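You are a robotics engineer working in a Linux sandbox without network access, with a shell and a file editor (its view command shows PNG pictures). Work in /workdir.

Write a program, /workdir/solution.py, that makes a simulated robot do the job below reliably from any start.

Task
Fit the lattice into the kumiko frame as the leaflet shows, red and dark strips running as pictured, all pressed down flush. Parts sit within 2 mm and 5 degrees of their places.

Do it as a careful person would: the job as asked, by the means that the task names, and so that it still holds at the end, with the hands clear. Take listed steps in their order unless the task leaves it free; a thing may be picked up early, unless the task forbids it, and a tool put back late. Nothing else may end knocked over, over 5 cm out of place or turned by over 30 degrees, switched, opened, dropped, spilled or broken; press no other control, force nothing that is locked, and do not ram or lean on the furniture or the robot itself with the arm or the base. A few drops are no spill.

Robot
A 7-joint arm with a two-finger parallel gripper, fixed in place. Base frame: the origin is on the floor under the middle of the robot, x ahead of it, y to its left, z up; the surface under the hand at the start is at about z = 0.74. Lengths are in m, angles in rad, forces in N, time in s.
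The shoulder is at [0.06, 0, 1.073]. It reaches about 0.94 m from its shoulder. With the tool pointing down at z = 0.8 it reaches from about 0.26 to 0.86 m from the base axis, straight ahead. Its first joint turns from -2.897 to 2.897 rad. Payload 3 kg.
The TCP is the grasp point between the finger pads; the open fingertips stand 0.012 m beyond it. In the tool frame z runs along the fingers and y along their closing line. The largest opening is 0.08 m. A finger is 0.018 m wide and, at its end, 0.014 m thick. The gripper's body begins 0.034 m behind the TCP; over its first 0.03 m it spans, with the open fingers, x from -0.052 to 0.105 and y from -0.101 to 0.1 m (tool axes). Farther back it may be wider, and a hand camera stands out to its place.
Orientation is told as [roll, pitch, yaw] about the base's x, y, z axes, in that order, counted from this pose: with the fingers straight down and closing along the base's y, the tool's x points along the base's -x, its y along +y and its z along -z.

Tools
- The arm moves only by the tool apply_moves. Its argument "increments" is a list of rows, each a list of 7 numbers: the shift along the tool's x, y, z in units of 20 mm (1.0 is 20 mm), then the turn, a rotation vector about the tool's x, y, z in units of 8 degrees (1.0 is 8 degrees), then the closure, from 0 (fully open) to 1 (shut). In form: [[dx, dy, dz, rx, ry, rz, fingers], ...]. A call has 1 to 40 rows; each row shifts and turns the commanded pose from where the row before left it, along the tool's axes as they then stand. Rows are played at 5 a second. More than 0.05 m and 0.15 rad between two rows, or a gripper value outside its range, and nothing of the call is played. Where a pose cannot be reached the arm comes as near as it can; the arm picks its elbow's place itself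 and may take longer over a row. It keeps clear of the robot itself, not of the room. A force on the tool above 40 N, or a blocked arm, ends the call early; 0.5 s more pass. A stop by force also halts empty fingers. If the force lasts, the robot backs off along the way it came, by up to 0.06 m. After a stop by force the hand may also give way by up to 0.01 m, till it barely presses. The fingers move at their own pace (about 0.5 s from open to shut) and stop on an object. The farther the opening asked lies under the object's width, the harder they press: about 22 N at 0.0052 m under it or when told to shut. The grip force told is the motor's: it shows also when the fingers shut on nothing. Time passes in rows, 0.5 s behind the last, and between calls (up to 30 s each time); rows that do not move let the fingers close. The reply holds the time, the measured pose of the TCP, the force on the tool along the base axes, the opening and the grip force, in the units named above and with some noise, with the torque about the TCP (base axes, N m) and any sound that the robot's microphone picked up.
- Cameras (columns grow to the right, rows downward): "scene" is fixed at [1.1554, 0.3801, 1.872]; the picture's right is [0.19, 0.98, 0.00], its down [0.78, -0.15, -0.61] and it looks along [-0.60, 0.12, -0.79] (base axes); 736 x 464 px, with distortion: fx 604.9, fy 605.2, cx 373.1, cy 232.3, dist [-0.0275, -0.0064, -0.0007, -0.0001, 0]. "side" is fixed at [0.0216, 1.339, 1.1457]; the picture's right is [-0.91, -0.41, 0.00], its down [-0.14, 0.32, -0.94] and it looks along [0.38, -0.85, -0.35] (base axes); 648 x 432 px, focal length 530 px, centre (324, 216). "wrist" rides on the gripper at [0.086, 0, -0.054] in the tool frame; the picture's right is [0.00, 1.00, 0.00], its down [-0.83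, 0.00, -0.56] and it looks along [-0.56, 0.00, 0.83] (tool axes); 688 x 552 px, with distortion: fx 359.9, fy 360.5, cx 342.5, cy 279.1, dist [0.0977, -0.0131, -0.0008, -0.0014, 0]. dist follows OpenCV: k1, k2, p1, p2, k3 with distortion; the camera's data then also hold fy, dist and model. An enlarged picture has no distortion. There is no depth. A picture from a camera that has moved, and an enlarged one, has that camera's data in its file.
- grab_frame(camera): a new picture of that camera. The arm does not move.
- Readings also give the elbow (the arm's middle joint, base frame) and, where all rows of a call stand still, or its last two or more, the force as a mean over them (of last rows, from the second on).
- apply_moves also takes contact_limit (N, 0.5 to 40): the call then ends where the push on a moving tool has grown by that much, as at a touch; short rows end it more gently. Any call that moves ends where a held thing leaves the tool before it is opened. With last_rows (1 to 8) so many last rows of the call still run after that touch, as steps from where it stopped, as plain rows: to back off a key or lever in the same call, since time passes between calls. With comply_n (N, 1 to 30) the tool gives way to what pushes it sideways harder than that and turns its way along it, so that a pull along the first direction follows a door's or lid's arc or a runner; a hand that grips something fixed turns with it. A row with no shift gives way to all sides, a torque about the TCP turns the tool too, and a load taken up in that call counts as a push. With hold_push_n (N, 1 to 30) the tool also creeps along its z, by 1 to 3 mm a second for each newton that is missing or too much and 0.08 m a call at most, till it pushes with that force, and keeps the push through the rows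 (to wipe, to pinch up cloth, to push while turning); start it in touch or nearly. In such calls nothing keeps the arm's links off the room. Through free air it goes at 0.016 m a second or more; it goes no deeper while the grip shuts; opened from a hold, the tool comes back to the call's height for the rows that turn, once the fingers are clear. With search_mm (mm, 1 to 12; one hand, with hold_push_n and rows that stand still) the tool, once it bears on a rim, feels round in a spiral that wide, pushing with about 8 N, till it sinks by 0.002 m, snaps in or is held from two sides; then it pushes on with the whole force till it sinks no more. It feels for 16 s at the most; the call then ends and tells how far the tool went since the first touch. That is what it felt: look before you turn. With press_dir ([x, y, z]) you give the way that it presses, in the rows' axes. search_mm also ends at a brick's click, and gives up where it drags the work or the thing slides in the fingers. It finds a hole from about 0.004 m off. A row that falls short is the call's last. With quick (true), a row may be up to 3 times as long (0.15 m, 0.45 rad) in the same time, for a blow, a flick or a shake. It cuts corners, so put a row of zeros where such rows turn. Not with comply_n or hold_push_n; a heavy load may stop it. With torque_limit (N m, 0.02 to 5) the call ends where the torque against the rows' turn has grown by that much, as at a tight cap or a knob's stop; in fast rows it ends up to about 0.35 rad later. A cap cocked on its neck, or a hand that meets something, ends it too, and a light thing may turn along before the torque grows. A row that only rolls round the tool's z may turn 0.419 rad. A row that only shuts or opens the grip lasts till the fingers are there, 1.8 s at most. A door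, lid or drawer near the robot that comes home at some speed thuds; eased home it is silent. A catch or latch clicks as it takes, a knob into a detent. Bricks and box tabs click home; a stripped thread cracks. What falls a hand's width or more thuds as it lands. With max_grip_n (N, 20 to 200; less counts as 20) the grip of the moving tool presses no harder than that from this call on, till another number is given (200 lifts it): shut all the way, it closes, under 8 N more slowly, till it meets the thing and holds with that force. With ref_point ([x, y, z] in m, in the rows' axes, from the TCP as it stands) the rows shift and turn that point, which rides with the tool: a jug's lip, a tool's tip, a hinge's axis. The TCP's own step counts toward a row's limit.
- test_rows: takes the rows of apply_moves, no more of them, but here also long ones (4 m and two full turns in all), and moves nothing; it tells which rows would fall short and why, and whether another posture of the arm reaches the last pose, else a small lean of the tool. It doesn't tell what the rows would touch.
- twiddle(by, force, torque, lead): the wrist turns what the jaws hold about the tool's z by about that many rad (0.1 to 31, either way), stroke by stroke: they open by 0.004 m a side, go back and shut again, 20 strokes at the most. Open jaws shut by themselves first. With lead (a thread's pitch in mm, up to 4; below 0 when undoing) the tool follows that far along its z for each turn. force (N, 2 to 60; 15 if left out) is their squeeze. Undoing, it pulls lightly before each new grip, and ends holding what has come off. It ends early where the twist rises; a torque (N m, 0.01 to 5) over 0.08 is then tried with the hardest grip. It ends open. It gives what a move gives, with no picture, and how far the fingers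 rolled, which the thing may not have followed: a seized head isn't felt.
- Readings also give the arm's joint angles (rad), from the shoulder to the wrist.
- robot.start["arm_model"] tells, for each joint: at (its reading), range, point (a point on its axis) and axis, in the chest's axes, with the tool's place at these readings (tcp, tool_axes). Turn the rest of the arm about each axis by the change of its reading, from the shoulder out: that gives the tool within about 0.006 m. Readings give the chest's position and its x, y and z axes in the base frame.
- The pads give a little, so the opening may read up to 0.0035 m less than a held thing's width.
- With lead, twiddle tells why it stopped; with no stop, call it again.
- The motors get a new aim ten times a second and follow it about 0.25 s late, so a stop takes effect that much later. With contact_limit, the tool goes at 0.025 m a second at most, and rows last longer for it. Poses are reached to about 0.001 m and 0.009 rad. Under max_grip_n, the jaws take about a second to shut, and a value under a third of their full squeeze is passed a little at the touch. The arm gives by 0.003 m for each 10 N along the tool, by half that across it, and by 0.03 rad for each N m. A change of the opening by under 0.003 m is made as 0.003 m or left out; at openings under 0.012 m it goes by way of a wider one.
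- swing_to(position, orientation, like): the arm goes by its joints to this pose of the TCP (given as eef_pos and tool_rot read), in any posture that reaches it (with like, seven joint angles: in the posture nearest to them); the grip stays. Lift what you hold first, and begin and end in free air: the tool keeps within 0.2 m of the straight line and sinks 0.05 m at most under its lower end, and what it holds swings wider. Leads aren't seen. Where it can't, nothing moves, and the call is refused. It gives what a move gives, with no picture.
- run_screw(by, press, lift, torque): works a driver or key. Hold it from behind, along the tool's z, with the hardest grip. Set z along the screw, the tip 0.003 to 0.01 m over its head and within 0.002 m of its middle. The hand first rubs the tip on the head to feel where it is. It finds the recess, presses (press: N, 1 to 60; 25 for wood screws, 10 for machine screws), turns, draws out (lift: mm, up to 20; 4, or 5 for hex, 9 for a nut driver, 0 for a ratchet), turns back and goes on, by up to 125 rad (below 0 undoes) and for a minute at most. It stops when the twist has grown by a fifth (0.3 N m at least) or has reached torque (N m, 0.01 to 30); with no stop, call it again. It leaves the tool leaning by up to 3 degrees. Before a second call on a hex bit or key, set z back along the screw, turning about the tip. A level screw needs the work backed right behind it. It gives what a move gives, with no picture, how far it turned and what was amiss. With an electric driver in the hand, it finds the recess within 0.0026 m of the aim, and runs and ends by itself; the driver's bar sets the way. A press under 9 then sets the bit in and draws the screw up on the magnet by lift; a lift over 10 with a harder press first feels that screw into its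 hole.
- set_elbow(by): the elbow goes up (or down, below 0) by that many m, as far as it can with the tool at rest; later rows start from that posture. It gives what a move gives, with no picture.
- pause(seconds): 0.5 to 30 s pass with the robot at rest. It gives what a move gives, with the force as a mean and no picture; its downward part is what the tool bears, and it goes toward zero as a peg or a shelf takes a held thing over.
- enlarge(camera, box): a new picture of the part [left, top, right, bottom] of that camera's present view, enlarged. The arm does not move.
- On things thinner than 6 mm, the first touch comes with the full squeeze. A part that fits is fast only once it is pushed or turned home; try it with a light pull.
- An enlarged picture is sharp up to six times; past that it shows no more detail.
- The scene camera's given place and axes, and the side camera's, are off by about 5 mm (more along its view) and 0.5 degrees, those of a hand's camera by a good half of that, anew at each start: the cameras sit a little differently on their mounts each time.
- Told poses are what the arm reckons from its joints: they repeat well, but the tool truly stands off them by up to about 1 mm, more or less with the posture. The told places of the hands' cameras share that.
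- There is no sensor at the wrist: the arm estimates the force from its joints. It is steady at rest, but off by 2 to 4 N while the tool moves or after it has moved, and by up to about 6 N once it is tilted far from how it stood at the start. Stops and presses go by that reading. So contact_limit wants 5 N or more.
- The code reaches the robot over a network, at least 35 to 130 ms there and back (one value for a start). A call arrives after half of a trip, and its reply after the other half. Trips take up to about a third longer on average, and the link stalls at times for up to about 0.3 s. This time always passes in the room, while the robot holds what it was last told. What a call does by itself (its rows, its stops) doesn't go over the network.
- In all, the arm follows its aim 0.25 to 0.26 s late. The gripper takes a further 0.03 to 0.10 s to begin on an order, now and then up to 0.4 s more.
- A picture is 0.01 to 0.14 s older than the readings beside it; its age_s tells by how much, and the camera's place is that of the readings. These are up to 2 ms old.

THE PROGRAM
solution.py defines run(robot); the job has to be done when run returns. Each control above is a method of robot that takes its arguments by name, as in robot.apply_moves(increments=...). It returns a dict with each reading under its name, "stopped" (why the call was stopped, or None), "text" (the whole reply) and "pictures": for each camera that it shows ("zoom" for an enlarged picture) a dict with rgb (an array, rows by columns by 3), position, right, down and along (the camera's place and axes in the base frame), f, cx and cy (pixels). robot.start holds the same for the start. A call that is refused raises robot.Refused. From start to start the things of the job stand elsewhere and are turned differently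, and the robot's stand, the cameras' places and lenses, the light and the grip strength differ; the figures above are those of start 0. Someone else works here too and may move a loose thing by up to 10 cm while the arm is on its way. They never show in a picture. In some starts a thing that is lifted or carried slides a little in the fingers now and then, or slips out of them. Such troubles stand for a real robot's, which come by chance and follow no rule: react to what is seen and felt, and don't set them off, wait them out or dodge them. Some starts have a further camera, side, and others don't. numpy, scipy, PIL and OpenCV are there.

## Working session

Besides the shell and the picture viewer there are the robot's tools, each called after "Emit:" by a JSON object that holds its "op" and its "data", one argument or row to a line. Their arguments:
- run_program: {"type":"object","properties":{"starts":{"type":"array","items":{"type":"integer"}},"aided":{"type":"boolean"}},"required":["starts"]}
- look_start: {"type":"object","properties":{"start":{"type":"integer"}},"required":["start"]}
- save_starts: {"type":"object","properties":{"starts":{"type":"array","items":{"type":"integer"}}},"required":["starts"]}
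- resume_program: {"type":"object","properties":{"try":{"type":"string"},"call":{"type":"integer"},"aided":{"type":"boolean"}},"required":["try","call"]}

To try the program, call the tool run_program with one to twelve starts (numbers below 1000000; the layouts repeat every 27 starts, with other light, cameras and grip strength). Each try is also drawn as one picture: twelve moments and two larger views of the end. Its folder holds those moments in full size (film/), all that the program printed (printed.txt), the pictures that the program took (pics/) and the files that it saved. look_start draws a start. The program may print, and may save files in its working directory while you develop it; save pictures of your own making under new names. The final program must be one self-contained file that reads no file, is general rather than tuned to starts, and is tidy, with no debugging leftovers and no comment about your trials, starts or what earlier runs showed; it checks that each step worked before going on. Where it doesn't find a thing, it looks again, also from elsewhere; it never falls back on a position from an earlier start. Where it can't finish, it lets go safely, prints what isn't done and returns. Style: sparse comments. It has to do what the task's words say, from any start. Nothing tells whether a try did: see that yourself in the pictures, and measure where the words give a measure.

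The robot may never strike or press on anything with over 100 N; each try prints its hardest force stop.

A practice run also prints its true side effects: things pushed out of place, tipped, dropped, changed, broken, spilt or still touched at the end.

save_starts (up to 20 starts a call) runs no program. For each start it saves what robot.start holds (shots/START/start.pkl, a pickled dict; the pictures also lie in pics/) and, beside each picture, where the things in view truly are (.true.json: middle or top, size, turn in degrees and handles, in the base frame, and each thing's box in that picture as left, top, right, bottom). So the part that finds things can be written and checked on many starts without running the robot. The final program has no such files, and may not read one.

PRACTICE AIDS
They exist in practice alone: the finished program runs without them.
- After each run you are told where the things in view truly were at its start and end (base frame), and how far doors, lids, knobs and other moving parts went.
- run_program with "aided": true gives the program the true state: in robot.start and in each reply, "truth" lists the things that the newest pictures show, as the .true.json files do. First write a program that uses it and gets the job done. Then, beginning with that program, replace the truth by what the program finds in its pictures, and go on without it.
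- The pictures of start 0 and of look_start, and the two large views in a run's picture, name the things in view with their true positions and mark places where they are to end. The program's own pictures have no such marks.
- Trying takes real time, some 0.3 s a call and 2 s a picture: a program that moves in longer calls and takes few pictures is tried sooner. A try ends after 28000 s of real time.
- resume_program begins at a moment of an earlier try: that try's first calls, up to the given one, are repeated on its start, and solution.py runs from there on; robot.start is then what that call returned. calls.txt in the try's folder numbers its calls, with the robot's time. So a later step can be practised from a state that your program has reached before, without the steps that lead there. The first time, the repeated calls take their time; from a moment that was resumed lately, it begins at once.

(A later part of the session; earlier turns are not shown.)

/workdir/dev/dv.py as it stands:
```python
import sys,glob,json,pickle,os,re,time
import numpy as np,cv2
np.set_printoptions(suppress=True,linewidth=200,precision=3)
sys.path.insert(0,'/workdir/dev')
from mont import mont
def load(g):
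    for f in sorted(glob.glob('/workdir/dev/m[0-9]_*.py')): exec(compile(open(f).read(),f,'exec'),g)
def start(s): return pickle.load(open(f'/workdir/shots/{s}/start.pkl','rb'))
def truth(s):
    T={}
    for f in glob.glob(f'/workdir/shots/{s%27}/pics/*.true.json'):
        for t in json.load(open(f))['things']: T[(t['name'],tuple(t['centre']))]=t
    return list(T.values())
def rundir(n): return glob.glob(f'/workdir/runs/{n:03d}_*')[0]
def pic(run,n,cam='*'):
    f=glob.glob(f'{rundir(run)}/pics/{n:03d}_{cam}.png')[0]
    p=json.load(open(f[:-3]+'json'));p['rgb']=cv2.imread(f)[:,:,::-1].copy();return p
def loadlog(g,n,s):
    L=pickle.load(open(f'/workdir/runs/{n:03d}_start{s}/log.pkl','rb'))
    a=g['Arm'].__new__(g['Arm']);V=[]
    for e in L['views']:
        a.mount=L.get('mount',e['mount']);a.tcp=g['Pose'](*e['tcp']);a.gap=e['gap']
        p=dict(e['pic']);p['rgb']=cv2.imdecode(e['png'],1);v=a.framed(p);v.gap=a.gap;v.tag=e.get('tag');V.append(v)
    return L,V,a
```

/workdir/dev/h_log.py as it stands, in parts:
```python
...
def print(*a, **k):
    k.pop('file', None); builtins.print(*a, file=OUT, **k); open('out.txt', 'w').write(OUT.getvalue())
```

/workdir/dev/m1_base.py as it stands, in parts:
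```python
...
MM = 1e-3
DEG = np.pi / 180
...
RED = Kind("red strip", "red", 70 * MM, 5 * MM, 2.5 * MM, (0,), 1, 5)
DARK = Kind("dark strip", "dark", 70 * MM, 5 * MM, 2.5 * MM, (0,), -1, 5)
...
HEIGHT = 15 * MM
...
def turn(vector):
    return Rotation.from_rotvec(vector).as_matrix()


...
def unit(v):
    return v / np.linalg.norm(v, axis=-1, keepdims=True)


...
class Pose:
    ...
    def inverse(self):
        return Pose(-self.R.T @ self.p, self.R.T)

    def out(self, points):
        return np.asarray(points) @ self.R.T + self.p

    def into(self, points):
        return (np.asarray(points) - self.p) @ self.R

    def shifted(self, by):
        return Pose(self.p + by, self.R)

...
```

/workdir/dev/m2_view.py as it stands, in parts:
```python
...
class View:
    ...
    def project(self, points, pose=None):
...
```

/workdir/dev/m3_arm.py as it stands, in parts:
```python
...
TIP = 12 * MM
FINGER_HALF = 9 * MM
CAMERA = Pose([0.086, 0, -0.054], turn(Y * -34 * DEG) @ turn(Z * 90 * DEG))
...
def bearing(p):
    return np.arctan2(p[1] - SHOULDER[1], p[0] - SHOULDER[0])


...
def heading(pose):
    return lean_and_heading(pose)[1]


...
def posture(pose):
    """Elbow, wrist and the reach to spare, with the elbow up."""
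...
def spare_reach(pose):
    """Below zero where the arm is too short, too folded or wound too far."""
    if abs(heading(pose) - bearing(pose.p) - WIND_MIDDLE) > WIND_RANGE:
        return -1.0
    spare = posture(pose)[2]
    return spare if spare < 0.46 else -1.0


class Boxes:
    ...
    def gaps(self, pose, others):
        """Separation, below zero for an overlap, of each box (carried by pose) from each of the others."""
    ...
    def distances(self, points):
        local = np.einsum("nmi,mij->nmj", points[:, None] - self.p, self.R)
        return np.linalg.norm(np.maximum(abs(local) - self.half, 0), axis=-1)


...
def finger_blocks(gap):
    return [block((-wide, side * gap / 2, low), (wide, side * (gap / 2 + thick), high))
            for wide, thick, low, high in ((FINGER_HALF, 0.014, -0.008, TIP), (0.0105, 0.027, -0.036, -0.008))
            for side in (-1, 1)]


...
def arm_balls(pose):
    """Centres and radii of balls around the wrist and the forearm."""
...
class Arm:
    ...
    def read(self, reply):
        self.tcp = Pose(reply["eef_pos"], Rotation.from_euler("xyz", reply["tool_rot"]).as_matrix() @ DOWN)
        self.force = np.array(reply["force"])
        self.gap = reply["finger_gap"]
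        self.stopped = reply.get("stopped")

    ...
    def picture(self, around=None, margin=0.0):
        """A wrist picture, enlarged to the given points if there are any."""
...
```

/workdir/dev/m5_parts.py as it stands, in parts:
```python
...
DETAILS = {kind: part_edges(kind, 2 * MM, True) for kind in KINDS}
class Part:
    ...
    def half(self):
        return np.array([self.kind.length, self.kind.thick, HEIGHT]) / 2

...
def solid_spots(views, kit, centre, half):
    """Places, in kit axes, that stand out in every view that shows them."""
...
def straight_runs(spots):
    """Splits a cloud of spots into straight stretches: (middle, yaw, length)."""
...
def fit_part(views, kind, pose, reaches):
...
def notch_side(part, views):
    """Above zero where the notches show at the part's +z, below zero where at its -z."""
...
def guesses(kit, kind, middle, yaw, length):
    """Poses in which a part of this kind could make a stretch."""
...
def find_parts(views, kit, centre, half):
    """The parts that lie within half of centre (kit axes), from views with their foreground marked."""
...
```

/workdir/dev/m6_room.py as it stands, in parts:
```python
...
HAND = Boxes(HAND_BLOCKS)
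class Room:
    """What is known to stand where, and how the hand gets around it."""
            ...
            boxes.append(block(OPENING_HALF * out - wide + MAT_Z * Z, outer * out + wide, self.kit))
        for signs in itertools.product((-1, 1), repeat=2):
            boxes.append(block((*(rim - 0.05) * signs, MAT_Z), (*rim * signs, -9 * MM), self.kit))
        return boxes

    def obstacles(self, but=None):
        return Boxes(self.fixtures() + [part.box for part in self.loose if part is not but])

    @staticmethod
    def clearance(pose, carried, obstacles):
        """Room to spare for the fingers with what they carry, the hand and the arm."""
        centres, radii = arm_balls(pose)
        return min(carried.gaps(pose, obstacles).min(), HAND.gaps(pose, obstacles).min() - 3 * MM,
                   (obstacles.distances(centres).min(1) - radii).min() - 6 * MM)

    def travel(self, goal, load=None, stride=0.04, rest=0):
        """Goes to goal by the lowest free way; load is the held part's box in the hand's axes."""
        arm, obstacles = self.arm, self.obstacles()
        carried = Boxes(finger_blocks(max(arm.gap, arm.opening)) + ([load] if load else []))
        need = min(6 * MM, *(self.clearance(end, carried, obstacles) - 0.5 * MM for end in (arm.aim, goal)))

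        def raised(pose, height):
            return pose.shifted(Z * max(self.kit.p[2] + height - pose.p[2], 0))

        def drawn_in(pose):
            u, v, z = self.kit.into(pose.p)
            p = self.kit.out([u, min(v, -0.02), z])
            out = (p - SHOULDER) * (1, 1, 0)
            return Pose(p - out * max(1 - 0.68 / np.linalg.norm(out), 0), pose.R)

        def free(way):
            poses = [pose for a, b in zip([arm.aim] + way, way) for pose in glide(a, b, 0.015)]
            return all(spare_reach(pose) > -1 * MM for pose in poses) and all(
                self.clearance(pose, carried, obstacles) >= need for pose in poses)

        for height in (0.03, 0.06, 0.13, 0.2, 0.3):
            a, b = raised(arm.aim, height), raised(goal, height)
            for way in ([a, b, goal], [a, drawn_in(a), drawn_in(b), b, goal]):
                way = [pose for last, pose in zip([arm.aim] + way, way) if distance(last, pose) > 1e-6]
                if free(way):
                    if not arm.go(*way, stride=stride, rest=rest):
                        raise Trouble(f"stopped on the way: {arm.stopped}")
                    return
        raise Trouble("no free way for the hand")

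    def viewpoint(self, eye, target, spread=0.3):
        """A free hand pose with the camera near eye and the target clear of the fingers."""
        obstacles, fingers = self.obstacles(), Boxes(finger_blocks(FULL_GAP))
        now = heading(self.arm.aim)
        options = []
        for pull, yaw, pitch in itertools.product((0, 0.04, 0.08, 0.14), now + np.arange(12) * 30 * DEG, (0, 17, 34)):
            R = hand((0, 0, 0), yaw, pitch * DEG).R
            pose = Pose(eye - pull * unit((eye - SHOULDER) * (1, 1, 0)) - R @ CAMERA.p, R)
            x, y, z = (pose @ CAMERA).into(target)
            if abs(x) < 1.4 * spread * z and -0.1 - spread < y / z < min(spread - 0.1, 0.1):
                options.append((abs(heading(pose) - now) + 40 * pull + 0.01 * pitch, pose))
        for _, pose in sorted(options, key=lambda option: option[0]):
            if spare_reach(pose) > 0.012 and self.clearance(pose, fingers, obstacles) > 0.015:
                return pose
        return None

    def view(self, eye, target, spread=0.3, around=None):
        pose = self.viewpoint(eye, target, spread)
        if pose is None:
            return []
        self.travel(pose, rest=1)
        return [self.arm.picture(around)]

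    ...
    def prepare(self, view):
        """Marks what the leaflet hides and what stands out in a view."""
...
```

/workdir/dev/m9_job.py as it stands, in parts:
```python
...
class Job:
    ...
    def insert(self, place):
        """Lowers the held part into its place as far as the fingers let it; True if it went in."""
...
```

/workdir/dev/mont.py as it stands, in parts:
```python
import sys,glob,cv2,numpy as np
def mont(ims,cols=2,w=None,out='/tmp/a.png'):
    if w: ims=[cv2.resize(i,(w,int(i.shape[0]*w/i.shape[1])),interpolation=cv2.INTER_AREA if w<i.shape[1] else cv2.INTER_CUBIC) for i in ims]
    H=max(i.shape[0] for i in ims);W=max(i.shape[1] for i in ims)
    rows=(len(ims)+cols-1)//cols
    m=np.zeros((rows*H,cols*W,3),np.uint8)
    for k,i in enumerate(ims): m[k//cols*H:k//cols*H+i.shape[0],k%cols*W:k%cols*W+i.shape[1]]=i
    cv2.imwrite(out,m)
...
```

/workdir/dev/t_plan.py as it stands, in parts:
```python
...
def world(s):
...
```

```bash
cd /workdir; grep -n -i -B3 -A2 "force\b.*stop\|stopped" runs/017_start19/calls.txt | grep -i -B3 -A2 "40 N\|above" | cut -c1-260 | head -20; sed -n 100,104p runs/017_start19/calls.txt | cut -c1-250; cd dev; cat mont.py; cat > t_show.py <<'E'
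from dv import *
load(globals())
r,s=map(int,sys.argv[1].split(':'));L,V,a=loadlog(globals(),r,s)
ims=[V[int(i)].rgb[:,:,::-1] for i in sys.argv[2:]]
w=int(os.environ.get('W',400));n=int(os.environ.get('N',4))
ims=[cv2.resize(i,(w,w*552//688),interpolation=cv2.INTER_AREA) for i in ims]
for i,k in zip(ims,sys.argv[2:]): cv2.putText(i,k,(5,20),0,.6,(0,0,255),2)
while len(ims)%n: ims.append(ims[0]*0)
if os.path.exists('/tmp/a.png'): os.remove('/tmp/a.png')
cv2.imwrite('/tmp/a.png',np.vstack([np.hstack(ims[i:i+n]) for i in range(0,len(ims),n)]))
E
python3 t_show.py 17:19 20 21 22 32 33 43 44 51 52 53 54 55
```

```text
100 140.7 s enlarge
101 142.1 s apply_moves
102 143.5 s apply_moves
103 144.5 s apply_moves
104 146.5 s apply_moves
import sys,glob,cv2,numpy as np
def mont(ims,cols=2,w=None,out='/tmp/a.png'):
    if w: ims=[cv2.resize(i,(w,int(i.shape[0]*w/i.shape[1])),interpolation=cv2.INTER_AREA if w<i.shape[1] else cv2.INTER_CUBIC) for i in ims]
    H=max(i.shape[0] for i in ims);W=max(i.shape[1] for i in ims)
    rows=(len(ims)+cols-1)//cols
    m=np.zeros((rows*H,cols*W,3),np.uint8)
    for k,i in enumerate(ims): m[k//cols*H:k//cols*H+i.shape[0],k%cols*W:k%cols*W+i.shape[1]]=i
    cv2.imwrite(out,m)
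if __name__=='__main__':
    run=glob.glob(f'/workdir/runs/{int(sys.argv[1]):03d}_*')[0]
    cols=int(sys.argv[2]);w=int(sys.argv[3])
    ims=[]
    for n in sys.argv[4:]:
        f=glob.glob(f'{run}/pics/{int(n):03d}_*.png')[0];i=cv2.imread(f);cv2.putText(i,n,(5,25),0,.9,(255,0,255),2);ims.append(i)
    mont(ims,cols,w or None)
```

View /tmp/a.png

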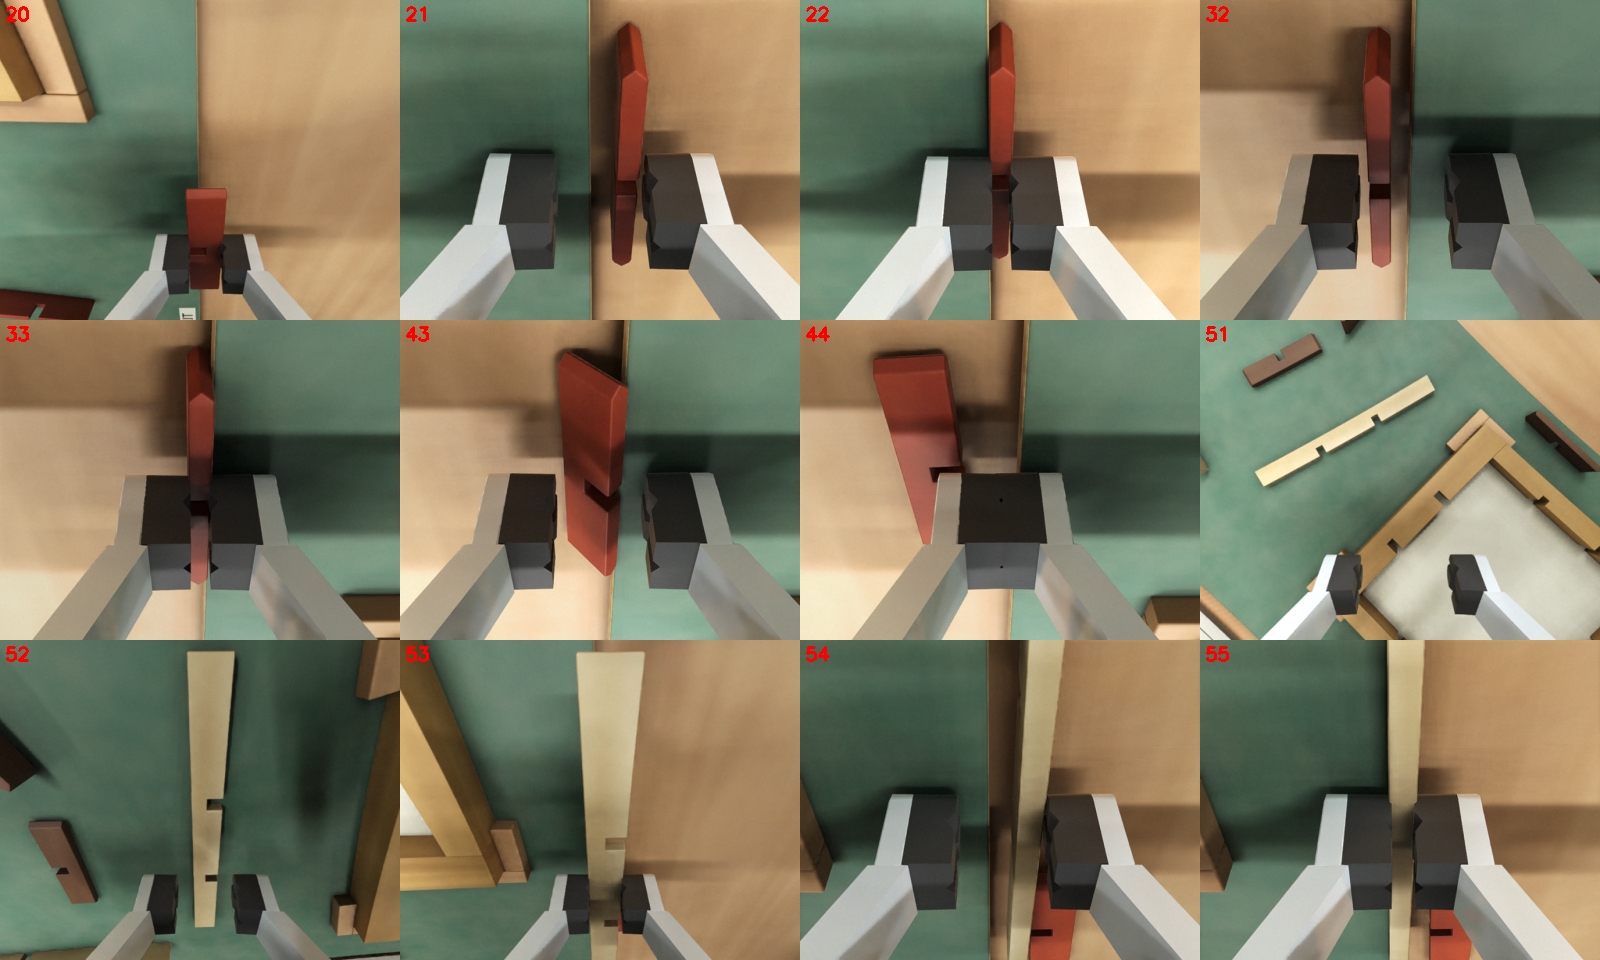

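```bash
cd /workdir/dev; python3 - <<'E'
import sys; sys.path.insert(0,'/workdir/dev')
from dv import *
load(globals())
ims=[]
for s,idx in ((19,(56,57,58)),(12,(-3,-2,-1))):
    L,V,a=loadlog(globals(),17,s);room=Room(a);room.kit=Pose(*L['kit']);room.leaflet=Pose(*L['leaflet'])
    vs=[room.prepare(V[i]) for i in idx]
    c=np.array([.535,.094,.756] if s==19 else [.756,.214,.751])
    P=find_parts(vs,room.kit,room.kit.into(c),(.13,.13))
    for p in P: print(s,p.kind.name,p.pose.p,p.tilt/DEG,p.quality,notch_side(p,vs))
    for v in vs:
        im=v.rgb[:,:,::-1].copy()
        for p in P:
            for q in v.project(p.pose.out(DETAILS[p.kind].at)): cv2.circle(im,tuple(np.round(q).astype(int)),0,(255,0,255),-1)
        ims.append(im)
mont(ims,3,520)
E
```

```text
19 red strip [0.633 0.147 0.757] 0.23206897869750773 0.9411974977658624 1.3920239845306308
19 red strip [0.667 0.217 0.757] 0.7811527468515118 0.8503320683111955 0.04022574454207274
19 short bar [0.536 0.081 0.757] 179.9323331450697 0.7973520992366412 0.07386583417885793
19 red strip [0.495 0.052 0.744] 89.43960890576064 0.7875677161026929 1.74127212808629
```

View /tmp/a.png

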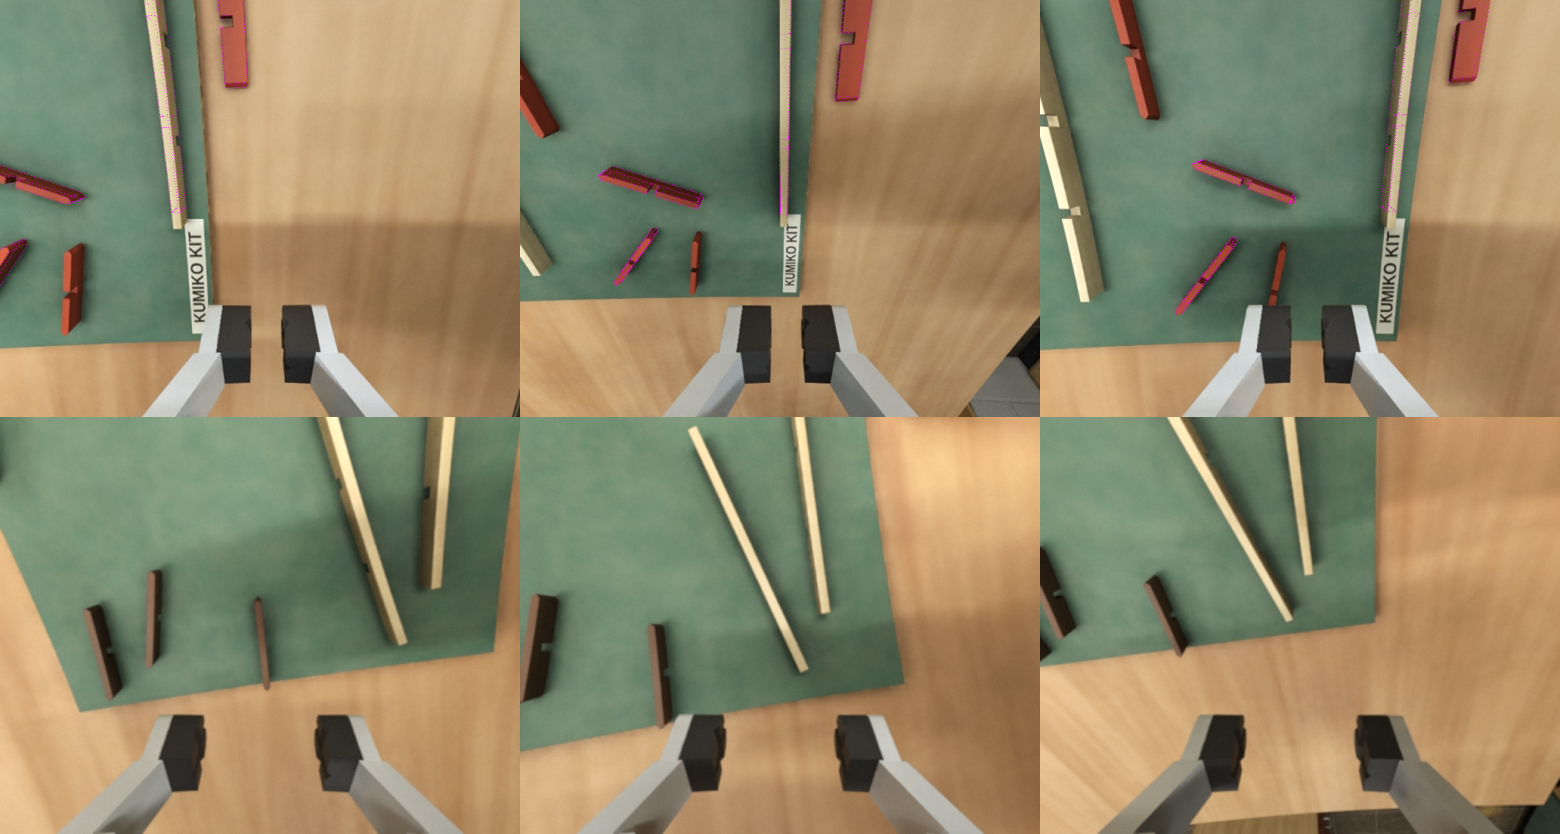

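```bash
cd /workdir/dev; python3 - <<'E'
import sys; sys.path.insert(0,'/workdir/dev')
from dv import *
load(globals())
ims=[]
for s,idx in ((12,(-6,-5,-4)),):
    L,V,a=loadlog(globals(),17,s);room=Room(a);room.kit=Pose(*L['kit']);room.leaflet=Pose(*L['leaflet'])
    vs=[room.prepare(V[i]) for i in idx]
    c=np.array([.756,.214,.751])
    P=find_parts(vs,room.kit,room.kit.into(c),(.13,.13))
    for p in P: print(s,p.kind.name,p.pose.p,p.tilt/DEG,p.quality,notch_side(p,vs))
    for st in straight_runs(solid_spots(vs,room.kit,room.kit.into(c),(.13,.13))):
        if np.linalg.norm(st[0]-room.kit.into(c)[:2])<.03:
            print(st)
            for g in guesses(room.kit,RED,*st):
                p=fit_part(vs,RED,g,(7,5,3.5,2.5,1.5,1.2));print(g.p,p.pose.p,p.tilt/DEG,p.quality)
    for v in vs:
        im=v.rgb[:,:,::-1].copy()
        for p in P:
            for q in v.project(p.pose.out(DETAILS[p.kind].at)): cv2.circle(im,tuple(np.round(q).astype(int)),0,(255,0,255),-1)
        ims.append(im)
mont(ims,3,520)
E
```

```text
12 short bar [0.675 0.18  0.755] 0.19968180824303003 0.9068583102290968 -0.0480696243200105
12 red strip [0.841 0.319 0.757] 1.421803369793685 0.8027284087753401 1.0330622451009122
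12 red strip [0.755 0.215 0.75 ] 90.16306165120982 0.7804333354806846 7.17599718720578
12 red strip [0.66  0.274 0.755] 0.6147103133141051 0.7645736760781008 1.50662314593785
12 red strip [0.667 0.306 0.755] 3.052382313911786 0.6129127358490566 -0.04226846193875182
(array([-0.292, -0.004]), np.float64(2.9650661957651048), np.float64(0.057939516133228584))
[0.748 0.225 0.755] [0.751 0.224 0.755] 34.40081458892997 0.45652173913043476
[0.748 0.225 0.75 ] [0.751 0.222 0.751] 74.94764700351558 0.4748201438848921
[0.755 0.215 0.755] [0.757 0.216 0.755] 35.87365795148398 0.6031746031746031
[0.755 0.215 0.75 ] [0.754 0.214 0.751] 94.69852988964497 0.6356589147286822
```

View /tmp/a.png

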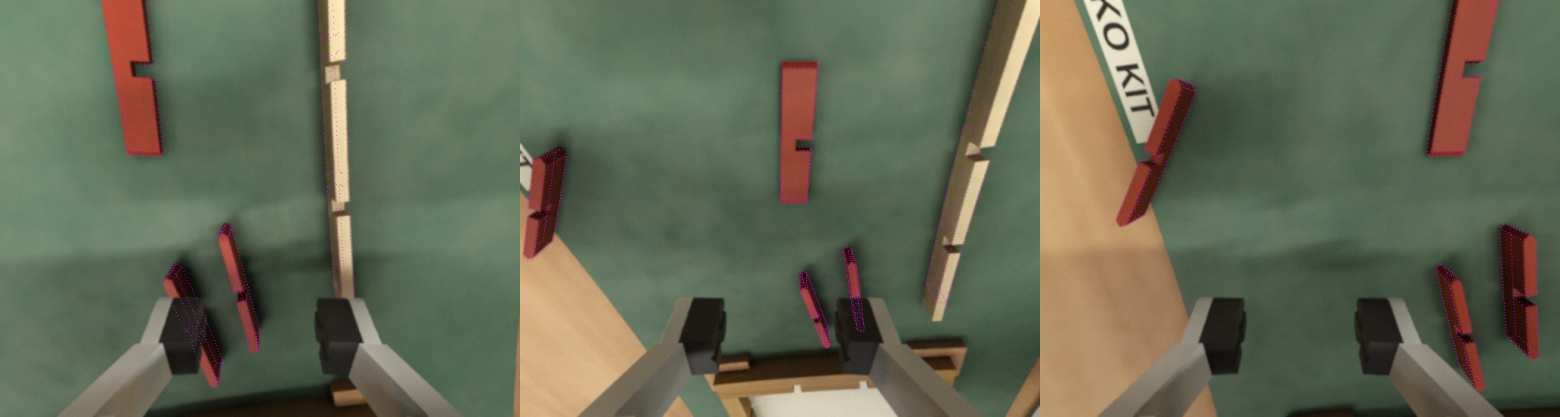

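```bash
cd /workdir/dev
cat > m7_grasp.py <<'E'
Pinch = namedtuple("Pinch", "pose gap held across")
PAD = np.array([(x, 0, z) for x in np.linspace(-8.5, 8.5, 18) for z in np.linspace(-5.5, 11.5, 18)]) * MM
ENDS, FACES, EDGES = range(3)


def stands(part):
    """True where the part's thickness lies about level, so that it can be taken by its faces."""
    return abs(part.pose.R[2, 1]) < 0.55


def pinch(room, part, obstacles, across, side, offset, depth, pitch=0.0, roll=0.0, twist=0.0):
    """A grip along one of the part's axes, or None; with roll or twist the closing fingers turn the part."""
    closing = side * part.pose.R[:, across]
    down = unit(closing[2] * closing - Z)
    along = np.cross(closing, down)
    swing = turn(Z * twist) @ turn(along * roll)
    R = swing @ np.stack([along, closing, down], 1) @ turn(Y * pitch)
    grip = part.pose.p + offset * along
    toe = np.array([np.clip(-R[2, 0] * 0.08, -FINGER_HALF, FINGER_HALF), 0, TIP])
    top = HEIGHT / 2 if stands(part) else part.half[1]
    pose = Pose(grip + down * (depth - top) - R @ toe - along * toe[0] * -0.45, R)
    if spare_reach(pose) < 1.5 * MM:
        return None
    width = (2 * part.half[across] + 2 * FINGER_HALF * np.sin(abs(twist))) / np.cos(twist) + HEIGHT * np.sin(abs(roll))
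    face = part.half * ((1, 0.4, 1) if across == ENDS else 1)
    after = Pose(grip - swing @ (offset * along), swing @ part.pose.R)
    for spare, rise in itertools.product((10 * MM, 5 * MM), np.array([0, 0.8, 1.6, 2.6, 4, 5.5]) * MM):
        raised, fingers = pose.shifted(Z * rise), Boxes(finger_blocks(width + spare))
        held = raised.inverse() @ after
        if np.all(abs(held.into(PAD)) <= face, 1).sum() < (8 if across == ENDS else 16):
            continue
        path = [raised.shifted(Z * 0.7 * MM), raised @ Pose(-0.02 * Z)]
        if all(room.clear(step, fingers, obstacles, 0.6 * MM) for step in path):
            return Pinch(raised, width + spare, held, across) if not twist or sweeps_free(room, part, grip, twist) else None
    return None


def sweeps_free(room, part, pivot, twist):
    body, obstacles = Boxes([(Pose(), part.half)]), room.obstacles(but=part)
    poses = [Pose(pivot + Z * 2.5 * MM, turn(Z * twist * t)) @ part.pose.shifted(-pivot) for t in (0.33, 0.67, 1)]
    return all(body.gaps(pose, obstacles).min() > 0.5 * MM for pose in poses)


def square_pinches(room, part):
    """Grips from straight above that suit for fitting; a bar's end comes to lie under the camera."""
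    if part.tilt > 5 * DEG:
        return []
    offset = 0 if part.kind.point else part.half[0] - 0.075
    depth = 7.5 * MM if part.kind is DARK else 8.5 * MM
    obstacles = room.obstacles(but=part)
    options = [pinch(room, part, obstacles, FACES, side, offset, depth) for side in (1, -1)]
    return [p for p in options if p and p.held.p[2] < TIP - depth + HEIGHT / 2 + 1 * MM]


def flat_pinches(room, part):
    """Grips from straight above across the middle of a part that lies flat."""
    if abs(part.pose.R[2, 1]) < np.cos(5 * DEG):
        return []
    obstacles = room.obstacles(but=part)
    options = [pinch(room, part, obstacles, EDGES, side, 0, part.kind.thick) for side in (1, -1)]
    return [p for p in options if p and p.held.p[2] < TIP - part.half[1] + 1.2 * MM]


def any_pinches(room, part, plain=False):
    """All sorts of grips, the plainest first."""
    obstacles = room.obstacles(but=part)
    pitches = np.array([0, -15, 15] if plain else [0, -8, 8, -15, 15, -20, 22, -24, 30, 38, 46]) * DEG
    rolls = np.array([0, -9, 9, -18, 18] if stands(part) else [0]) * DEG
    twists = np.array([0] if plain else [0, -20, 20, -40, 40]) * DEG
    offsets = np.linspace(-1, 1, 5 if part.kind.point or plain else 9) * (part.half[0] - 0.012)
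    options = list(itertools.product([FACES if stands(part) else EDGES], (1, -1), offsets, pitches, rolls, twists))
    if part.kind.point:
        offsets = (0,) if stands(part) else (0, -3 * MM, 3 * MM)
        options += itertools.product([ENDS], (1, -1), offsets, pitches, [0], [0])

    def awkward(option):
        across, _, offset, pitch, roll, twist = option
        return 0.6 * (across == ENDS) + 8 * abs(offset) + abs(pitch) + 2 * abs(roll) + 2 * abs(twist)

    depth = 10.5 * MM if stands(part) else part.kind.thick
    for option in sorted(options, key=awkward):
        found = pinch(room, part, obstacles, *option[:3], depth, *option[3:])
        if found:
            found.pose.dbg = option
            yield found
E
python3 - <<'E'
s=open('m6_room.py').read()
a=s.index("    @staticmethod\n    def clearance");b=s.index("    def travel")
s=s[:a]+'''    @staticmethod
    def margins(pose, carried, obstacles):
        """Room to spare for the fingers with what they carry, then the hand, then the arm."""
        yield carried.gaps(pose, obstacles).min()
        yield HAND.gaps(pose, obstacles).min() - 3 * MM
        centres, radii = arm_balls(pose)
        yield (obstacles.distances(centres).min(1) - radii).min() - 6 * MM

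    def clear(self, pose, carried, obstacles, need):
        return all(margin >= need for margin in self.margins(pose, carried, obstacles))

'''+s[b:]
s=s.replace("need = min(6 * MM, *(self.clearance(end, carried, obstacles) - 0.5 * MM for end in (arm.aim, goal)))","need = min(6 * MM, *(min(self.margins(end, carried, obstacles)) - 0.5 * MM for end in (arm.aim, goal)))")
s=s.replace("self.clearance(pose, carried, obstacles) >= need for pose in poses","self.clear(pose, carried, obstacles, need) for pose in poses")
s=s.replace("self.clearance(pose, fingers, obstacles) > 0.015","self.clear(pose, fingers, obstacles, 0.015)")
s=s.replace("for part in self.loose if part is not but])","for part in self.loose + self.fitted if part is not but])")
s=s.replace('''    def viewpoint(self, eye, target, spread=0.3):
        """A free hand pose with the camera near eye and the target clear of the fingers."""''','''    def viewpoint(self, eye, targets, spread):
        """A free hand pose with the camera near eye and all targets in view, clear of the fingers."""''')
s=s.replace('''        for pull, yaw, pitch in itertools.product((0, 0.04, 0.08, 0.14), now + np.arange(12) * 30 * DEG, (0, 17, 34)):''','''        for pull, yaw, pitch in itertools.product((0, 0.04, 0.08, 0.14), now + np.arange(12) * 30 * DEG, (0, 12, 23, 34)):''')
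s=s.replace('''            x, y, z = (pose @ CAMERA).into(target)
            if abs(x) < 1.4 * spread * z and -0.1 - spread < y / z < min(spread - 0.1, 0.1):
''','''            x, y, z = (pose @ CAMERA).into(targets).T
            if np.all((abs(x) < 1.4 * spread * z) & (y > (-0.1 - spread) * z) & (y < min(spread - 0.1, 0.27) * z)):
''')
s=s.replace('''    def view(self, eye, target, spread=0.3, around=None):
        pose = self.viewpoint(eye, target, spread)''','''    def view(self, eye, targets, spread=0.54):
        pose = self.viewpoint(eye, targets, spread)''').replace("return [self.arm.picture(around)]","return [self.arm.picture()]")
open('m6_room.py','w').write(s)
s=open('m7_grasp.py').read()
s=s.replace(" - along * toe[0] * -0.45, R)"," + 0.45 * toe[0] * along, R)")
open('m7_grasp.py','w').write(s)
E
time python3 t_plan.py
```

```text
0 1s 
1 2s dark t0 u0.30 v-0.14 r0.86: F o-11 p22 r18 t20
2 1s shor t90 u0.32 v0.18 r0.54: D o0 p-8 r0 t0 | dark t0 u-0.04 v-0.12 r0.76: E o0 p0 r0 t0
3 1s shor t90 u0.30 v0.18 r0.53: D o0 p0 r0 t0
4 14s long t0 u-0.13 v0.16 r0.77: NONE | dark t90 u0.24 v0.18 r0.84: D o-11 p38 r0 t20
5 1s red  t0 u-0.01 v0.14 r0.80: E o0 p0 r0 t0
6 9s long t0 u0.04 v0.16 r0.82: F o81 p15 r18 t20 | red  t0 u-0.09 v0.12 r0.78: E o0 p0 r0 t0
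7 2s red  t0 u0.02 v0.16 r0.48: E o0 p0 r0 t0 | dark t90 u0.23 v-0.17 r0.83: D o23 p-8 r0 t0
8 0s 
9 1s red  t0 u-0.07 v0.16 r0.49: E o0 p0 r0 t0 | dark t90 u0.35 v0.18 r0.61: E o0 p-8 r0 t0
10 1s red  t0 u-0.17 v0.16 r0.77: E o0 p0 r0 t0 | dark t90 u0.30 v0.18 r0.87: NONE
11 1s red  t0 u-0.03 v0.15 r0.75: E o0 p0 r0 t0 | red  t90 u-0.29 v0.19 r0.84: E o0 p15 r0 t0
12 0s 
13 1s red  t90 u-0.26 v-0.17 r0.83: NONE
14 1s red  t0 u-0.12 v0.00 r0.61: E o0 p0 r0 t0
15 0s 
16 0s red  t90 u-0.24 v0.18 r0.86: D o11 p-20 r0 t-20 | dark t90 u0.28 v-0.17 r0.60: D o0 p0 r0 t0
17 0s 
18 3s shor t90 u0.42 v0.02 r0.72: D o55 p8 r0 t0 | red  t0 u-0.24 v0.17 r0.55: F o-23 p46 r0 t0
19 1s 
20 2s red  t90 u-0.27 v0.18 r0.81: NONE | dark t0 u0.20 v0.14 r0.79: E o0 p0 r0 t0 | dark t0 u0.10 v0.17 r0.79: E o0 p-8 r0 t0
21 1s dark t0 u0.23 v0.16 r0.82: E o0 p-15 r0 t0
22 0s dark t90 u0.27 v-0.17 r0.59: D o0 p0 r0 t0
23 2s red  t0 u-0.26 v0.17 r0.52: E o0 p0 r0 t0 | red  t90 u-0.29 v-0.16 r0.84: NONE
24 1s dark t0 u0.18 v0.16 r0.82: E o0 p-8 r0 t0 | dark t90 u0.26 v-0.16 r0.58: D o0 p0 r0 t0
25 1s red  t90 u-0.27 v0.20 r0.82: D o23 p-8 r0 t40
26 1s long t90 u-0.32 v0.19 r0.53: D o0 p0 r0 t0 | dark t0 u0.30 v-0.14 r0.86: E o0 p30 r0 t0
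real	2m53.878s
user	2m53.217s
sys	0m0.697s
```

```bash
cd /workdir/dev; cat > t_why.py <<'E'
from t_plan import *
for s in (10,13,20,23):
    room=world(s);part=[p for p in room.loose if not stands(p)][0];room.loose=[part];ob=room.obstacles(but=part)
    for side in (1,-1):
      for pitch in np.array([-24,-15,-8,8,15,22,30,38])*DEG:
        closing = side * part.pose.R[:, 0];down=-Z;along=np.cross(closing,down)
        R=np.stack([along, closing, down], 1) @ turn(Y * pitch)
        toe = np.array([np.clip(-R[2, 0] * 0.08, -FINGER_HALF, FINGER_HALF), 0, TIP])
        pose=Pose(part.pose.p+down*.0025-R@toe+.45*toe[0]*along,R)
        if posture(pose)[2]<0: continue
        g=Boxes(finger_blocks(.075)).gaps(pose.shifted(Z*.0007),ob).min(0);h=HAND.gaps(pose,ob).min(0)
        print(s,side,round(pitch/DEG),'reach %.3f wind %.2f'%(posture(pose)[2],heading(pose)-bearing(pose.p)),'fing',g[:3]*1e3,'hand',h[:3]*1e3,'arm %.1f'%(list(room.margins(pose,HAND,ob))[2]*1e3),np.all(abs((pose.inverse()@part.pose).into(PAD))<=part.half*(1,.4,1),1).sum())
E
python3 t_why.py
```

```text
10 1 38 reach 0.006 wind 3.70 fing [ 0.2   -2.466 25.941] hand [ 8.659 -0.341 32.372] arm 49.9 9
13 1 15 reach 0.008 wind 3.14 fing [  0.2    -2.426 338.756] hand [ 32.545  23.545 296.075] arm -12.6 20
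13 1 22 reach 0.026 wind 3.14 fing [  0.2    -3.415 325.163] hand [ 25.668  16.668 282.401] arm 20.1 15
13 1 30 reach 0.042 wind 3.14 fing [  0.2    -4.492 305.548] hand [ 17.337   8.337 261.164] arm 33.2 12
13 1 38 reach 0.052 wind 3.14 fing [  0.2    -5.49  298.893] hand [  8.659  -0.341 240.553] arm 34.3 9
13 -1 -24 reach 0.031 wind 0.00 fing [  0.2    -3.691 320.375] hand [ -1.591 -10.591 215.59 ] arm 24.9 13
13 -1 -15 reach 0.008 wind 0.00 fing [  0.2    -2.426 338.756] hand [ 16.498   7.498 234.075] arm -12.6 20
20 1 8 reach 0.005 wind 2.75 fing [0.2   0.592 0.084] hand [38.929 29.929 -4.584] arm 44.6 24
20 1 15 reach 0.025 wind 2.75 fing [ 0.2   -0.496  0.277] hand [32.545 23.545 -4.292] arm 57.4 20
20 1 22 reach 0.041 wind 2.75 fing [ 0.2   -1.577  1.917] hand [25.668 16.668 -3.361] arm 67.5 15
20 1 30 reach 0.051 wind 2.75 fing [ 0.2   -2.786  3.993] hand [17.337  8.337 -2.674] arm 60.0 12
20 1 38 reach 0.039 wind 2.75 fing [ 0.2   -3.944  6.245] hand [ 8.659 -0.341  8.352] arm 49.9 9
20 -1 -24 reach 0.044 wind -0.39 fing [ 0.2   -1.883  2.417] hand [ -1.591 -10.591  13.157] arm 65.9 13
20 -1 -15 reach 0.025 wind -0.39 fing [ 0.2   -0.496  0.277] hand [16.498  7.498  2.324] arm 57.4 20
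20 -1 -8 reach 0.005 wind -0.39 fing [0.2   0.592 0.084] hand [30.3   21.3    1.348] arm 44.6 24
23 1 15 reach 0.004 wind 3.47 fing [  0.2     1.371 326.336] hand [ 32.545  23.545 284.695] arm -32.3 20
23 1 22 reach 0.021 wind 3.47 fing [  0.2     0.207 313.273] hand [ 25.668  16.668 271.507] arm 3.5 15
23 1 30 reach 0.034 wind 3.47 fing [  0.2    -1.126 292.619] hand [ 17.337   8.337 250.697] arm 13.8 12
23 1 38 reach 0.030 wind 3.48 fing [  0.2    -2.438 285.888] hand [  8.659  -0.341 229.977] arm 3.5 9
23 -1 -24 reach 0.025 wind 0.33 fing [  0.2    -0.127 308.67 ] hand [ -1.591 -10.591 204.937] arm 8.0 13
23 -1 -15 reach 0.004 wind 0.33 fing [  0.2     1.371 326.336] hand [ 16.498   7.498 222.774] arm -32.3 20
```

```bash
cd /workdir/dev; cat t_held.py; cat ../runs/016_start19/out.txt | grep -v press | cut -c1-150
```

```text
from dv import *
load(globals())
OLD=()
def rests(V): return [i for i in range(len(V)-1) if V[i+1].dist is None and V[i].dist is not None and V[i].gap<.007]
if __name__=='__main__':
  n,s=map(int,sys.argv[1].split(':'));L,V,a=loadlog(globals(),n,s);kit0=Pose(*L['kit'])
  ims=[];R=rests(V);show=[int(x) for x in sys.argv[2:]]
  for j,i in enumerate(R):
    views=V[i:i+2];tcp=views[0].tcp;z=tcp.p[2]-kit0.p[2]+HEIGHT/2-HEIGHT
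    kind=(LONG if abs(np.cos(tcp.yaw-kit0.yaw))>.9 else SHORT) if views[0].gap>.0047 else RED if z<.0122 else DARK
    held=Part(kind,Pose([0 if kind.point or i in OLD else .075-kind.length/2,0,.011],turn(Y*np.pi)));body=tcp@held.pose
    for view in views: view.hide([(body, held.half + (0.006, 0.001, 0.003))], 1.5 * MM)
    kit,q=fit_frame(views,kit0,[p.pose.p for p in places()[:min(j,4)]]);local=kit.inverse()@body;body=kit@level((*local.p[:2],HEIGHT/2),local.yaw)
    out=[]
    for YS in (.002,):
        h=fit_held(views,Part(kind,tcp.inverse()@body));out.append(turn_of(h.pose.R@turn(Y*np.pi))[2]*1e3)
    print(i,kind.name[:5],np.round((kit0.inverse()@kit).p*1e3,2),np.round(turn_of(kit0.R.T@kit.R)*1e3,1),'%.2f'%q,'held',np.round(h.pose.p*1e3,2),np.round(out,1),np.round(turn_of(h.pose.R@turn(Y*np.pi))[:2]*1e3),'%.2f'%h.quality)
    if i in show:
        v=views[-1];im=(255*np.clip(v.rgb[:,:,::-1]/190,0,1)**.6).astype(np.uint8)
        print(v.gap);c=v.project((tcp@h.pose).out([h.half[0]*np.sign(h.pose.R[0,0]),0,0])).astype(int);x0,y0=c[0]-85,max(c[1]-150,0)
        im=cv2.resize(im[y0:y0+330,x0:x0+170],None,fx=2,fy=2,interpolation=cv2.INTER_CUBIC)
        for P,c in [((tcp@h.pose).out(E.at),(255,255,0)) for E in held_edges(h,tcp.inverse()@v.pose)]+[(kit.out(frame_rim([p.pose.p for p in places()[:min(j,4)]]).at),(0,0,255))]:
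            for u in v.project(P): cv2.circle(im,tuple(np.round(((u-(x0,y0))*2+.5)*8).astype(int)),8,c,-1,cv2.LINE_AA,3)
        ims.append(im)
  if ims: mont(ims,4)
long bar 0.95 0.79 [-0.6 -0.7 -0.6] hover [ -0.1    0.12 -16.85] end [ 0.19 -0.33 -0.05] [] [38] 18
stage long bar (1, 1, np.float64(0.0), np.float64(0.0), np.float64(0.3141592653589793), np.float64(0.0))
long bar 0.94 0.79 [-0.1 -0.7 -0.1] hover [ -0.    -0.14 -16.92] end [-0.41  0.02 -0.02] [] [84] 29
short bar 0.88 0.75 [-0.3 -0.7 -0.4] hover [  0.08  -0.13 -16.79] end [ 0.06 -0.11 -6.89] [] [116] 36
stage short bar (1, 1, np.float64(0.0), np.float64(0.0), np.float64(0.15707963267948966), np.float64(0.0))
short bar 0.86 0.88 [-1.1 -0.6 -0.3] hover [ -0.17   0.12 -16.81] end [-0.81 -0.09  0.09] [] [155] 47
red strip 0.90 0.89 [-1.6  0.1 -0.6] hover [  0.05  -0.01 -16.93] end [-0.58  0.23  0.37] [] [182] 54
red strip 0.89 0.92 [-1.8 -0.1 -0.4] hover [ -0.09  -0.03 -16.88] end [-0.73  0.4   0.12] [] [209] 61
red strip 0.87 0.76 [ 0.4 -0.8 -1.2] hover [ -0.18  -0.16 -17.28] end [ 0.07 -0.22  0.02] [] [243] 68
red strip 0.80 0.91 [ 0.3  0.2 -0.3] hover [  0.09  -0.   -16.66] end [-0.1   0.   -0.16] [] [268] 75
red strip 0.79 0.89 [ 0.3 -0.7 -0.9] hover [  0.18   0.01 -16.48] end [-0.59 -0.1  -0.08] [] [294] 82
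dark strip 0.84 0.73 [-1.3 -0.8 -0.1] hover [  0.05  -0.17 -16.77] end [-0.34  0.05 -6.27] [] [322] 89
dark strip 0.79 0.77 [ 0.6 -0.7 -0.5] hover [  0.08  -0.   -16.76] end [-0.22 -0.38 -6.36] [] [347] 96
dark strip 0.89 0.49 [-4.5  0.2 -0.5] hover [ -0.09  -0.14 -16.9 ] end [ -0.72   0.07 -14.2 ] [] [378] 103
dark strip 0.83 0.50 [-2.5  0.7  0.3] hover [  0.01  -0.14 -16.9 ] end [ -0.41   0.43 -14.4 ] [] [389] 106
dark strip 0.93 0.53 [ 1.6 -0.4  0. ] hover [ -0.22   0.13 -17.01] end [ -0.56   0.19 -14.21] [] [403] 109
dark strip 0.93 0.58 [ 2.  -0.2  0.1] hover [ -0.08   0.1  -16.52] end [ -0.76   0.5  -13.41] [] [417] 112
Traceback (most recent call last):
  File "solution.py", line 1315, in run
    else: raise Trouble('no fit')
          ^^^^^^^^^^^^^^^^^^^^^^^
<run_path>.Trouble: no fit
```

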